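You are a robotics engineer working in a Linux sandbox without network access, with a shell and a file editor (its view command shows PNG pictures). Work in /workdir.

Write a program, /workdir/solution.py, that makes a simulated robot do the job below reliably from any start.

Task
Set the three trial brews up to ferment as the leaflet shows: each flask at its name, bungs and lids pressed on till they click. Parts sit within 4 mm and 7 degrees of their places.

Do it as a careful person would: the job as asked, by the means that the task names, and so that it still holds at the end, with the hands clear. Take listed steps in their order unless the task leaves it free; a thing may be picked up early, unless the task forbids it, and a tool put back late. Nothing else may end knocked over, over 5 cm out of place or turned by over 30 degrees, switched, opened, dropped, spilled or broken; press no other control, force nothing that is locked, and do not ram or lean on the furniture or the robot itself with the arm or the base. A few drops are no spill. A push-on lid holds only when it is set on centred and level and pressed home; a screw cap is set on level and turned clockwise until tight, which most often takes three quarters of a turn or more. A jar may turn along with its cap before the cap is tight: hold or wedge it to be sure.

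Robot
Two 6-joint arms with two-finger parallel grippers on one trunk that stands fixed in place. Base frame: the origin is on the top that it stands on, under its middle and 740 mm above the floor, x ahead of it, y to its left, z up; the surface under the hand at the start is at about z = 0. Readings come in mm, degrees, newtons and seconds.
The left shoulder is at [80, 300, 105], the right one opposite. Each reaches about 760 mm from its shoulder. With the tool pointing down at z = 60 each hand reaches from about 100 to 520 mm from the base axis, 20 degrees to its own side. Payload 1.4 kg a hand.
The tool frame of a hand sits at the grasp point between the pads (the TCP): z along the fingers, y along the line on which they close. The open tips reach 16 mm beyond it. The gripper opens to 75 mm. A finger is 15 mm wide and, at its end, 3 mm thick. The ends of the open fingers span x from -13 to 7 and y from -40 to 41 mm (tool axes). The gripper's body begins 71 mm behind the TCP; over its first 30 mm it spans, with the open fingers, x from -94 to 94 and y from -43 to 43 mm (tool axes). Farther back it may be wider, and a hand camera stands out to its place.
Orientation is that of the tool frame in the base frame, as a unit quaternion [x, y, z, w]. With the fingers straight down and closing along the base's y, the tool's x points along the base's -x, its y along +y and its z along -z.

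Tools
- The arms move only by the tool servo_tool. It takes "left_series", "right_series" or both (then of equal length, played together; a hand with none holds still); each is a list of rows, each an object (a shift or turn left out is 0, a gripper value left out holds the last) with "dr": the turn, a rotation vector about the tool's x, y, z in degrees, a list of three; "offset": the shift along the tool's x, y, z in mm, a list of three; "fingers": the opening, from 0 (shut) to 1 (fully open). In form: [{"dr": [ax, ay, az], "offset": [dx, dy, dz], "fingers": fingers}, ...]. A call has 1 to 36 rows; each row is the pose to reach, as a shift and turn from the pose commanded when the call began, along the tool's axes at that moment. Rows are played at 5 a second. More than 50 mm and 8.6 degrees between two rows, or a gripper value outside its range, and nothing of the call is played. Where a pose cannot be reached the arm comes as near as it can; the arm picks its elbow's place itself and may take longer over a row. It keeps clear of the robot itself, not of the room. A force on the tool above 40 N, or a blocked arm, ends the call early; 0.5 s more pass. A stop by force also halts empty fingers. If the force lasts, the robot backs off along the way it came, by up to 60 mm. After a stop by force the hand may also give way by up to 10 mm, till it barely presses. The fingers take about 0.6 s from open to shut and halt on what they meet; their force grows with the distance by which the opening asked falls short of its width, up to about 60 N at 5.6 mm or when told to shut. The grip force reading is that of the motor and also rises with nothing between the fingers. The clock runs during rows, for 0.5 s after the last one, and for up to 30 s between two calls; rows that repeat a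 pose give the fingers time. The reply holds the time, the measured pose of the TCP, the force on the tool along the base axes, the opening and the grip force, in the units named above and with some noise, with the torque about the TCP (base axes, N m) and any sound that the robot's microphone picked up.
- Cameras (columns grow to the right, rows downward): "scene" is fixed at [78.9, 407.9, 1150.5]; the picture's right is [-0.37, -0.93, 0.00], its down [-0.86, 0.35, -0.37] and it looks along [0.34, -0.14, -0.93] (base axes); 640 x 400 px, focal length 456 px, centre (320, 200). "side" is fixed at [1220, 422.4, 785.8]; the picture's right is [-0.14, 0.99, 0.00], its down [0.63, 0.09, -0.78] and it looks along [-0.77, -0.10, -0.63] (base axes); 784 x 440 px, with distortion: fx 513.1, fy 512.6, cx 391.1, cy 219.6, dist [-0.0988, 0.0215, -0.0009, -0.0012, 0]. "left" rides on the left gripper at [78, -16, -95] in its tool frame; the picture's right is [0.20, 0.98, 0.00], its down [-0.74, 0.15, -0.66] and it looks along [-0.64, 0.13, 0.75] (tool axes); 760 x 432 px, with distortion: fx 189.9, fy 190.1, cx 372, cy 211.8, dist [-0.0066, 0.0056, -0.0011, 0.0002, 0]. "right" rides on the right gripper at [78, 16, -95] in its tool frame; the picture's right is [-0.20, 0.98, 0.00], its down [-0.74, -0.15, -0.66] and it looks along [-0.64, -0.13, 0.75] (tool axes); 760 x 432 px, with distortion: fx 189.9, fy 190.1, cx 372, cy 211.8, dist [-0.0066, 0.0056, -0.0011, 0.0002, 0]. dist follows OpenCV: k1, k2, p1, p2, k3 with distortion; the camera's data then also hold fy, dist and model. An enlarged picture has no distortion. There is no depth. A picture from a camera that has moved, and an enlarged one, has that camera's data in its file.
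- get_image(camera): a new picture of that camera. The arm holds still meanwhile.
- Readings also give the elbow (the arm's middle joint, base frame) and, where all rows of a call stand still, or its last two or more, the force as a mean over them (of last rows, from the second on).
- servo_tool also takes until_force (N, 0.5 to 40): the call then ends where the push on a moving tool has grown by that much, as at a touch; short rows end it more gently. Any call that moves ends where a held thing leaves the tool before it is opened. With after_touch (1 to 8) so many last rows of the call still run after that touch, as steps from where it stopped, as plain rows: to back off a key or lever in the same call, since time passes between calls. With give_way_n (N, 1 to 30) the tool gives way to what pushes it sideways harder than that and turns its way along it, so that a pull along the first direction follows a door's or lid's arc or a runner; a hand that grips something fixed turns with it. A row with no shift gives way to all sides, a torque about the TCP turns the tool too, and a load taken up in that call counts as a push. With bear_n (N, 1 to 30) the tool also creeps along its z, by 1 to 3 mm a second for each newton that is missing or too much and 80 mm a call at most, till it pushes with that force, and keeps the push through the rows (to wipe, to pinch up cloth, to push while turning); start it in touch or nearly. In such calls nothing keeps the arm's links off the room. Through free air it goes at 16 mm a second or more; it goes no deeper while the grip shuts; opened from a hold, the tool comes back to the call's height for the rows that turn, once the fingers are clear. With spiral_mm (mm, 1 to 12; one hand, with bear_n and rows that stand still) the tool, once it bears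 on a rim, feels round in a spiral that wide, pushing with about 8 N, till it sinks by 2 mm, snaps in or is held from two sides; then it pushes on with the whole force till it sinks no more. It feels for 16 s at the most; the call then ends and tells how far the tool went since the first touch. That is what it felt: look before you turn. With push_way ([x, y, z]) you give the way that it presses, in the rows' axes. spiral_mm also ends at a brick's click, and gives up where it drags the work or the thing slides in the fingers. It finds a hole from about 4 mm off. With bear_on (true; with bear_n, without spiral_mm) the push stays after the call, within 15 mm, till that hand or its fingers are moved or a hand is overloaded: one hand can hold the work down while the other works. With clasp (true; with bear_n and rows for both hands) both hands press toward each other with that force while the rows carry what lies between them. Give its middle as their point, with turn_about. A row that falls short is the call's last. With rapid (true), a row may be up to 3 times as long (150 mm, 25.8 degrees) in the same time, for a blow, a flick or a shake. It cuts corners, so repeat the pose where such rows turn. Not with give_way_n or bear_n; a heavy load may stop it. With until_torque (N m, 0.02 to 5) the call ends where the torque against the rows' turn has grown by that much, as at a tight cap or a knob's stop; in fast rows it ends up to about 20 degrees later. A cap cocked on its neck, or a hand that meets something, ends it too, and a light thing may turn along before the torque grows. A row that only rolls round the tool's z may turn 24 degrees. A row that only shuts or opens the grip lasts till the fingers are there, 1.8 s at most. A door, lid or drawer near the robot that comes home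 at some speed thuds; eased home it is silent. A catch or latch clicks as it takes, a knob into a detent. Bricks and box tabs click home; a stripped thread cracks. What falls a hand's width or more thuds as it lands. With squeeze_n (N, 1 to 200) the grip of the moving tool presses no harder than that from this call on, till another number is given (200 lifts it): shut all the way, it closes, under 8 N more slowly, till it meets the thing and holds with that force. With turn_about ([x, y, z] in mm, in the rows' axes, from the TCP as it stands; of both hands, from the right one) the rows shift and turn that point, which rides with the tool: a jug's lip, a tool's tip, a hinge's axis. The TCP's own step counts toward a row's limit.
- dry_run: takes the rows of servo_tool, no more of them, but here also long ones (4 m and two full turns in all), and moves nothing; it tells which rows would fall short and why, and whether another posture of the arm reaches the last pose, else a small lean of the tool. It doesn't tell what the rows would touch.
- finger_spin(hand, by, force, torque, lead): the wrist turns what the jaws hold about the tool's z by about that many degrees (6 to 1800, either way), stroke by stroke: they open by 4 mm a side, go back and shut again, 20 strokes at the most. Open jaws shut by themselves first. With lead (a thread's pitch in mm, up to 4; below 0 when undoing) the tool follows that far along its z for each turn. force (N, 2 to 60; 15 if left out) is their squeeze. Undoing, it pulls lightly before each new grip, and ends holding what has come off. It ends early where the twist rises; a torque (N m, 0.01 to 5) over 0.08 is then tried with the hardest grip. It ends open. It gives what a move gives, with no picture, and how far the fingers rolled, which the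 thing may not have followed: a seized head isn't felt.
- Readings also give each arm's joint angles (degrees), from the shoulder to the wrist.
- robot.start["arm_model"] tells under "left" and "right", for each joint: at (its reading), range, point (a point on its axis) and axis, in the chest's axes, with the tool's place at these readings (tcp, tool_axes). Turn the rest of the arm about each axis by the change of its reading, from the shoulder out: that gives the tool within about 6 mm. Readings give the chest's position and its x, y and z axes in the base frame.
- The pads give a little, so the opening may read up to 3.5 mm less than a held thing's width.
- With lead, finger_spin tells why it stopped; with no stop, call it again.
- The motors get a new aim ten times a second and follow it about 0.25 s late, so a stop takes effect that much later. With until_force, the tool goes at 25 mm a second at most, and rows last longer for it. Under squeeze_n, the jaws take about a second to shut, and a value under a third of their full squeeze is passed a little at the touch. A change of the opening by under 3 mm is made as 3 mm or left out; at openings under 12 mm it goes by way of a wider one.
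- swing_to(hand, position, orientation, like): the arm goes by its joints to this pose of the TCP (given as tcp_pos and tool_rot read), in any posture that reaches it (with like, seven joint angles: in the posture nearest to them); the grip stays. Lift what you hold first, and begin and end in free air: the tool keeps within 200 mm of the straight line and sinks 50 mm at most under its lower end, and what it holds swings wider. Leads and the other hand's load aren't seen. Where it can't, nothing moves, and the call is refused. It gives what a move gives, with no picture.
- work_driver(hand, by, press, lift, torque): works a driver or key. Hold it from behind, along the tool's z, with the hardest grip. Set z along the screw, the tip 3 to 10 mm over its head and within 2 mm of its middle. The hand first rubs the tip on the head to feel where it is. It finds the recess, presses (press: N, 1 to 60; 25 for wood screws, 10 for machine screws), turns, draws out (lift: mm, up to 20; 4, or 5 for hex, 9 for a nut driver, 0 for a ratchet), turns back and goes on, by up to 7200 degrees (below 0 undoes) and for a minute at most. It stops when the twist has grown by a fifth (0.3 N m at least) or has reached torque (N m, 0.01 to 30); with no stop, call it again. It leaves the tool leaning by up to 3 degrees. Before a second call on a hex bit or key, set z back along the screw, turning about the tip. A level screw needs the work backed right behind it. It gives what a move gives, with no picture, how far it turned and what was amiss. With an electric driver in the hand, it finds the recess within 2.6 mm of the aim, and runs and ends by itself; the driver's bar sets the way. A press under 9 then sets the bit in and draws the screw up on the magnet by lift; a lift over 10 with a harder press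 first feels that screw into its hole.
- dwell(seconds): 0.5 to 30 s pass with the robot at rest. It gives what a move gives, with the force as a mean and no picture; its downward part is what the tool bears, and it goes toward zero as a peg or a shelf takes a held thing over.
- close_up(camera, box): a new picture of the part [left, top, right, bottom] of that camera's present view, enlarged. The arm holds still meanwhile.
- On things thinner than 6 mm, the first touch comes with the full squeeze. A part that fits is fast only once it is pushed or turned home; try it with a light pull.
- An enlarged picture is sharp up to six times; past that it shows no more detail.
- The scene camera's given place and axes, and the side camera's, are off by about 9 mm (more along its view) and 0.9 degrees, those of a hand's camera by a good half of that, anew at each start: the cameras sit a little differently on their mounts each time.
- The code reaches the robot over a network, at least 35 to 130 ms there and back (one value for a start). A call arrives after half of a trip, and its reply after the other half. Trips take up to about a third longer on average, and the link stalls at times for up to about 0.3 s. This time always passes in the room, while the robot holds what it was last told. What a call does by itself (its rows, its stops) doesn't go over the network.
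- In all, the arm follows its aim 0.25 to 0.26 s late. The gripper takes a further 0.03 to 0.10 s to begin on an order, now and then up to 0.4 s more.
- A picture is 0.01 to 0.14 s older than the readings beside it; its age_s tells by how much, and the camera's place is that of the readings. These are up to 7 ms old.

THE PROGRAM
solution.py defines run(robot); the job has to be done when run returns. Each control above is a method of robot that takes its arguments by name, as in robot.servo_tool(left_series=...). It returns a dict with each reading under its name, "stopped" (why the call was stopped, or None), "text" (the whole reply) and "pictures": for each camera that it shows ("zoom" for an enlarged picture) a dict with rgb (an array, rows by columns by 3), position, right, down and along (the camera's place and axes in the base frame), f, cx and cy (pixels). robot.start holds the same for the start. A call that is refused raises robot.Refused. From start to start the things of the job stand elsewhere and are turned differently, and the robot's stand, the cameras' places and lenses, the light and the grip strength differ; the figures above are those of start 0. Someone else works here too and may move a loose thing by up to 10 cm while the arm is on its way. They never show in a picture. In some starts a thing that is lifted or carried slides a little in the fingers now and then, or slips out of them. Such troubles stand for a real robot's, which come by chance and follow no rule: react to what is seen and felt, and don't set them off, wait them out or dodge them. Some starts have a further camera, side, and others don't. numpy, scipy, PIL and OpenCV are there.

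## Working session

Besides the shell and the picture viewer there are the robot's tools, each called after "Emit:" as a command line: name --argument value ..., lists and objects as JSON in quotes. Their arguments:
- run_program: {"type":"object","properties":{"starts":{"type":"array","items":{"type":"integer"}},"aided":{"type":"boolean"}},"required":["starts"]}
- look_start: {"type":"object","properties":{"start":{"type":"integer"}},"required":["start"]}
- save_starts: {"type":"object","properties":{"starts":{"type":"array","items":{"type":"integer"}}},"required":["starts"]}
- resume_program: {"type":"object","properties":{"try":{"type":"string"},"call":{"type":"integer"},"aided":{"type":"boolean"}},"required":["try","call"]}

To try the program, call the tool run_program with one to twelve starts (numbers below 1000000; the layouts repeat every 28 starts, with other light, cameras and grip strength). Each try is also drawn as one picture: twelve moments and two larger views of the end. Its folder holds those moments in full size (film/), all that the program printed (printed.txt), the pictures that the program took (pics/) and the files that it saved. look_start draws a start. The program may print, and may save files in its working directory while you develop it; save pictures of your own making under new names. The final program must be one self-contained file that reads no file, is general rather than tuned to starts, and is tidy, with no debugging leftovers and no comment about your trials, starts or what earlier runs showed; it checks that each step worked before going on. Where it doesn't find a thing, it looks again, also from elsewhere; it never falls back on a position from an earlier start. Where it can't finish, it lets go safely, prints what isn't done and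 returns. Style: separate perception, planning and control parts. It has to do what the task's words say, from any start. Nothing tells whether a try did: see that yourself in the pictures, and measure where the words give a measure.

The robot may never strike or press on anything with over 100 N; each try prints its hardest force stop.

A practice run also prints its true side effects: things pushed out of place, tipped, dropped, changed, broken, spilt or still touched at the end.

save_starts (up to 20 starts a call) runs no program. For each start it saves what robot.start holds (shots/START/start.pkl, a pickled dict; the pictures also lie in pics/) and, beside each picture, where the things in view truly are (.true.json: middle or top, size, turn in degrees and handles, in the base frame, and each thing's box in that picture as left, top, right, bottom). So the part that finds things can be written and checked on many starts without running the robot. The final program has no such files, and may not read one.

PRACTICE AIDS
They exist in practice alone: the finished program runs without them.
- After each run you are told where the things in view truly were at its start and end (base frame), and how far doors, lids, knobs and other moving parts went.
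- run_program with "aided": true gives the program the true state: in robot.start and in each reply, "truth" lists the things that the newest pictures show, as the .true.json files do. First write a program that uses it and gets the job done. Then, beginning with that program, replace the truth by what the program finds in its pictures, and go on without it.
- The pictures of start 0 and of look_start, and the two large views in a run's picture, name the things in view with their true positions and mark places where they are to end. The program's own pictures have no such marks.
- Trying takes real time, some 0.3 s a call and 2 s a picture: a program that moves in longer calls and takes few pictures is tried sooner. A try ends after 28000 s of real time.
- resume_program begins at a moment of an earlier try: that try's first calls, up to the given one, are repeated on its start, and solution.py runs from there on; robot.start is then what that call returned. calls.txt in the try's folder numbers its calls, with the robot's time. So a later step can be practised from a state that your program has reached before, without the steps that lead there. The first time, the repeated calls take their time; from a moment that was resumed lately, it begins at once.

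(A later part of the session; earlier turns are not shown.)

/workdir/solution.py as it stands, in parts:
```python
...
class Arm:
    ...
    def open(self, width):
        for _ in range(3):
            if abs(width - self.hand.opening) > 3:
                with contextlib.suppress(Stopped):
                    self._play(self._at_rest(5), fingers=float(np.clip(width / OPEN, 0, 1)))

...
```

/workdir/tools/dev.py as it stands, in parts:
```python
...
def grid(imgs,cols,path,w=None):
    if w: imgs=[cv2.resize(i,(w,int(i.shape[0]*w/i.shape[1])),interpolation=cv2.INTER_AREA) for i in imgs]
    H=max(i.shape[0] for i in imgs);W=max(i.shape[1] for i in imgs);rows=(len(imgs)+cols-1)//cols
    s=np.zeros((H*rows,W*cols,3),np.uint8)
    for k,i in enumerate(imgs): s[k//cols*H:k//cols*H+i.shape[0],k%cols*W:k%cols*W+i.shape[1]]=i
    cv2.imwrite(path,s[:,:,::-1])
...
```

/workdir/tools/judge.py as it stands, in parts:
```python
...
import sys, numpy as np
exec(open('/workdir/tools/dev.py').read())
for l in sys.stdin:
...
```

```bash
cd /workdir && cat > /tmp/l.py <<'E'
exec(open('/workdir/tools/dev.py').read())
ims=[]
for r in sorted(glob.glob('/workdir/runs/098_start*')):
    fs=sorted(glob.glob(r+'/film/*.png')); s=r[-3:]
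    for f in ([fs[0],fs[-1]] if s in ('281','282','291','292') else [fs[-1]]):
        im=cv2.imread(f)[:,:,::-1].copy(); cv2.putText(im,s+(' start' if f==fs[0] else ' end'),(10,35),0,1.1,(255,255,0),3); ims.append(im)
ims.sort(key=lambda i:0)
grid(ims,4,'/tmp/l.png',480)
E
python3 /tmp/l.py; cat runs/098_start*/printed.txt | wc -c; cmp solution.py runs/098_start293/solution.py && echo same; grep -n -i "open(\|pickle\|truth\|STOP=\|debug\|print(\|start [0-9]\|trial" solution.py | grep -v "arm.open\|def open"; sed -n 1,25p solution.py; wc -l solution.py
```

```text
0
same
1:"""Sets up the three trial brews as the leaflet shows.
302:        """Distance from outside; a little short of the truth beside edges."""
2948:        print(f"Stopped, because {failure}. Not in place: {', '.join(job.undone())}.")
"""Sets up the three trial brews as the leaflet shows.

Parts of this file:
  MODEL       frames, the arm's kinematics and the shapes of the things
  PERCEPTION  finding things in pictures, and a filter that calibrates arm and cameras from them
  PLANNING    grips and collision-free ways
  CONTROL     moving the soft arm exactly, and pressing with it
  TASK        the leaflet's steps, each checked before the next

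Lengths are in mm and angles in radians, unless a name says otherwise.
"""
import contextlib
import copy
import itertools
import re

import cv2
import numpy as np
from scipy.ndimage import gaussian_filter1d
from scipy.sparse.csgraph import dijkstra
from scipy.spatial import ConvexHull, KDTree
from scipy.spatial.transform import Rotation

DEG = np.pi / 180
UP = np.array([0.0, 0.0, 1.0])
2950 solution.py
```

View /tmp/l.png

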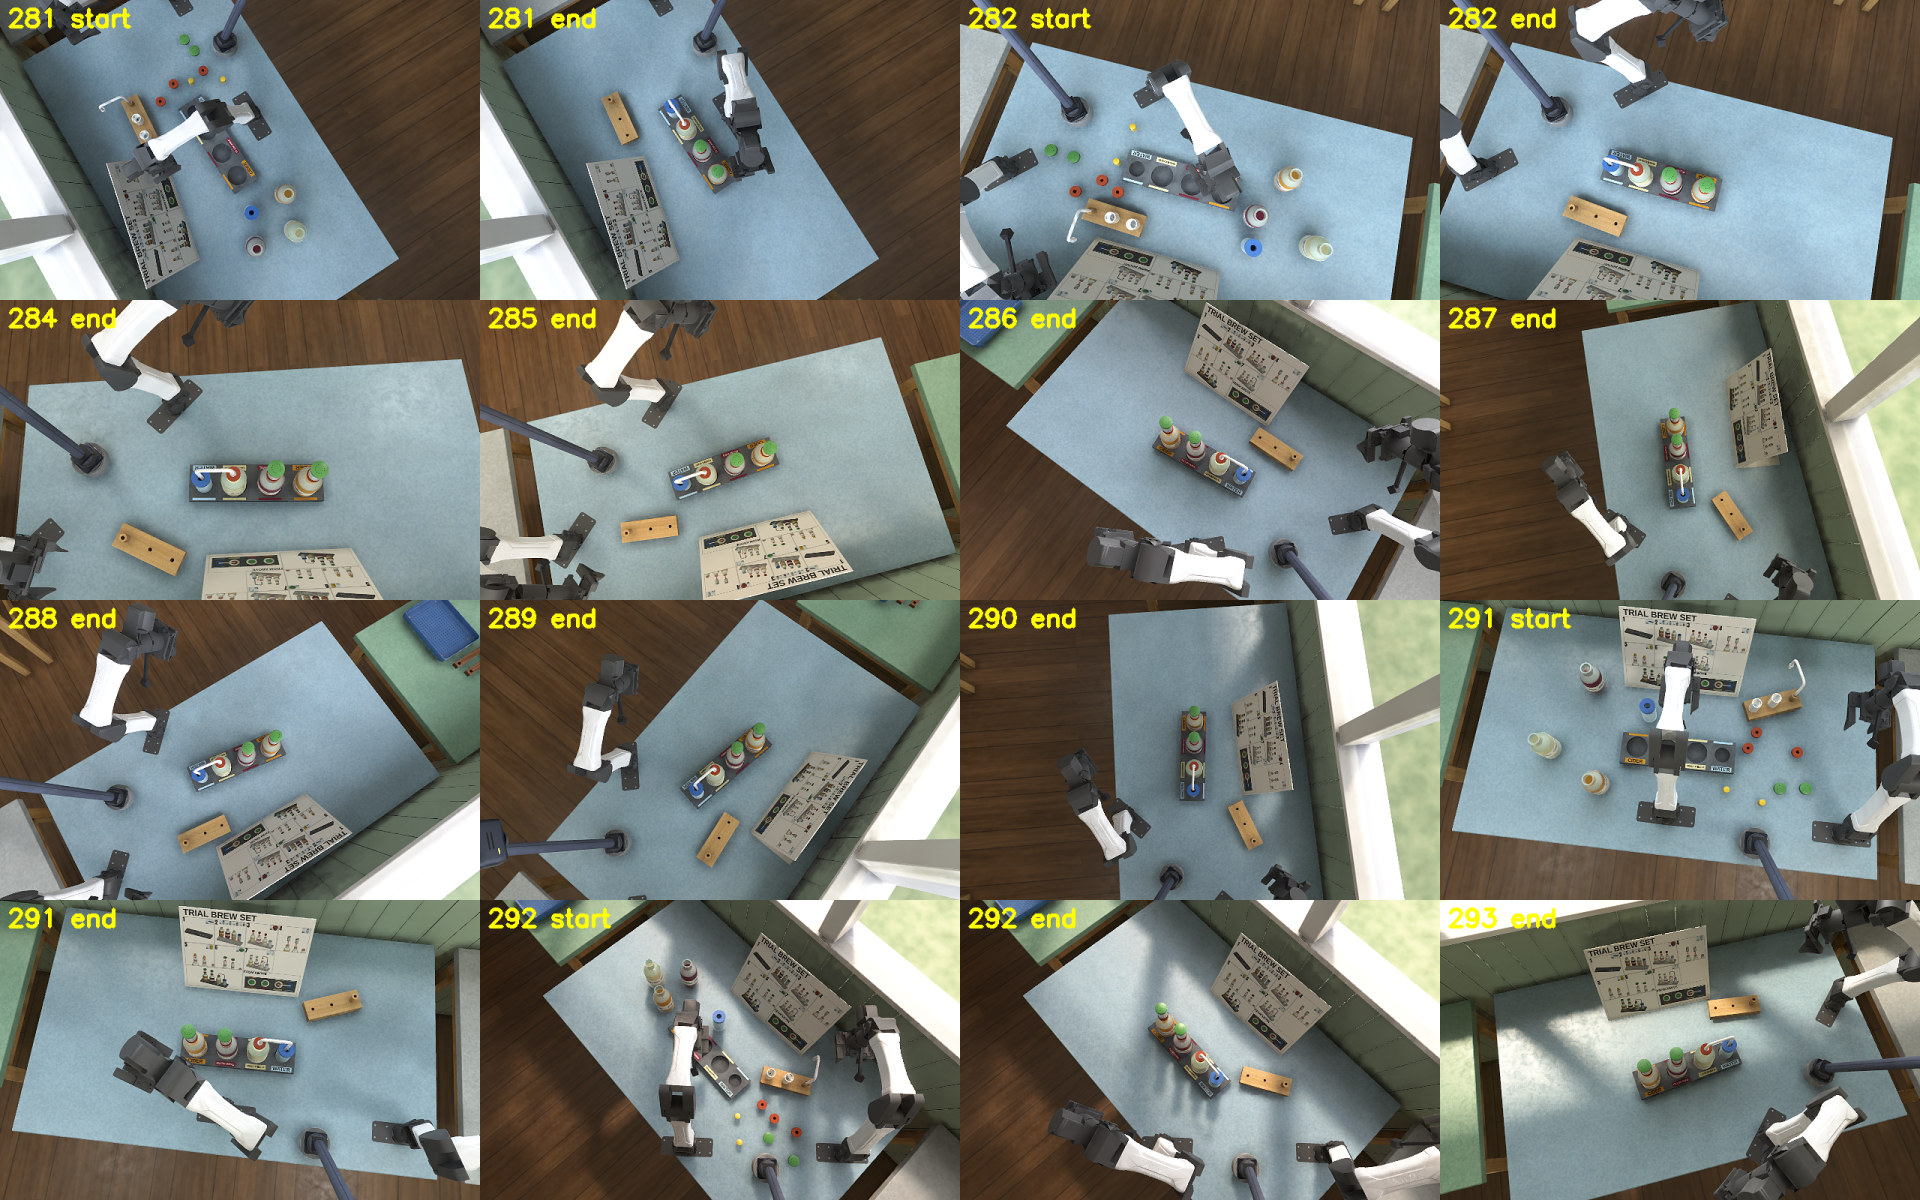

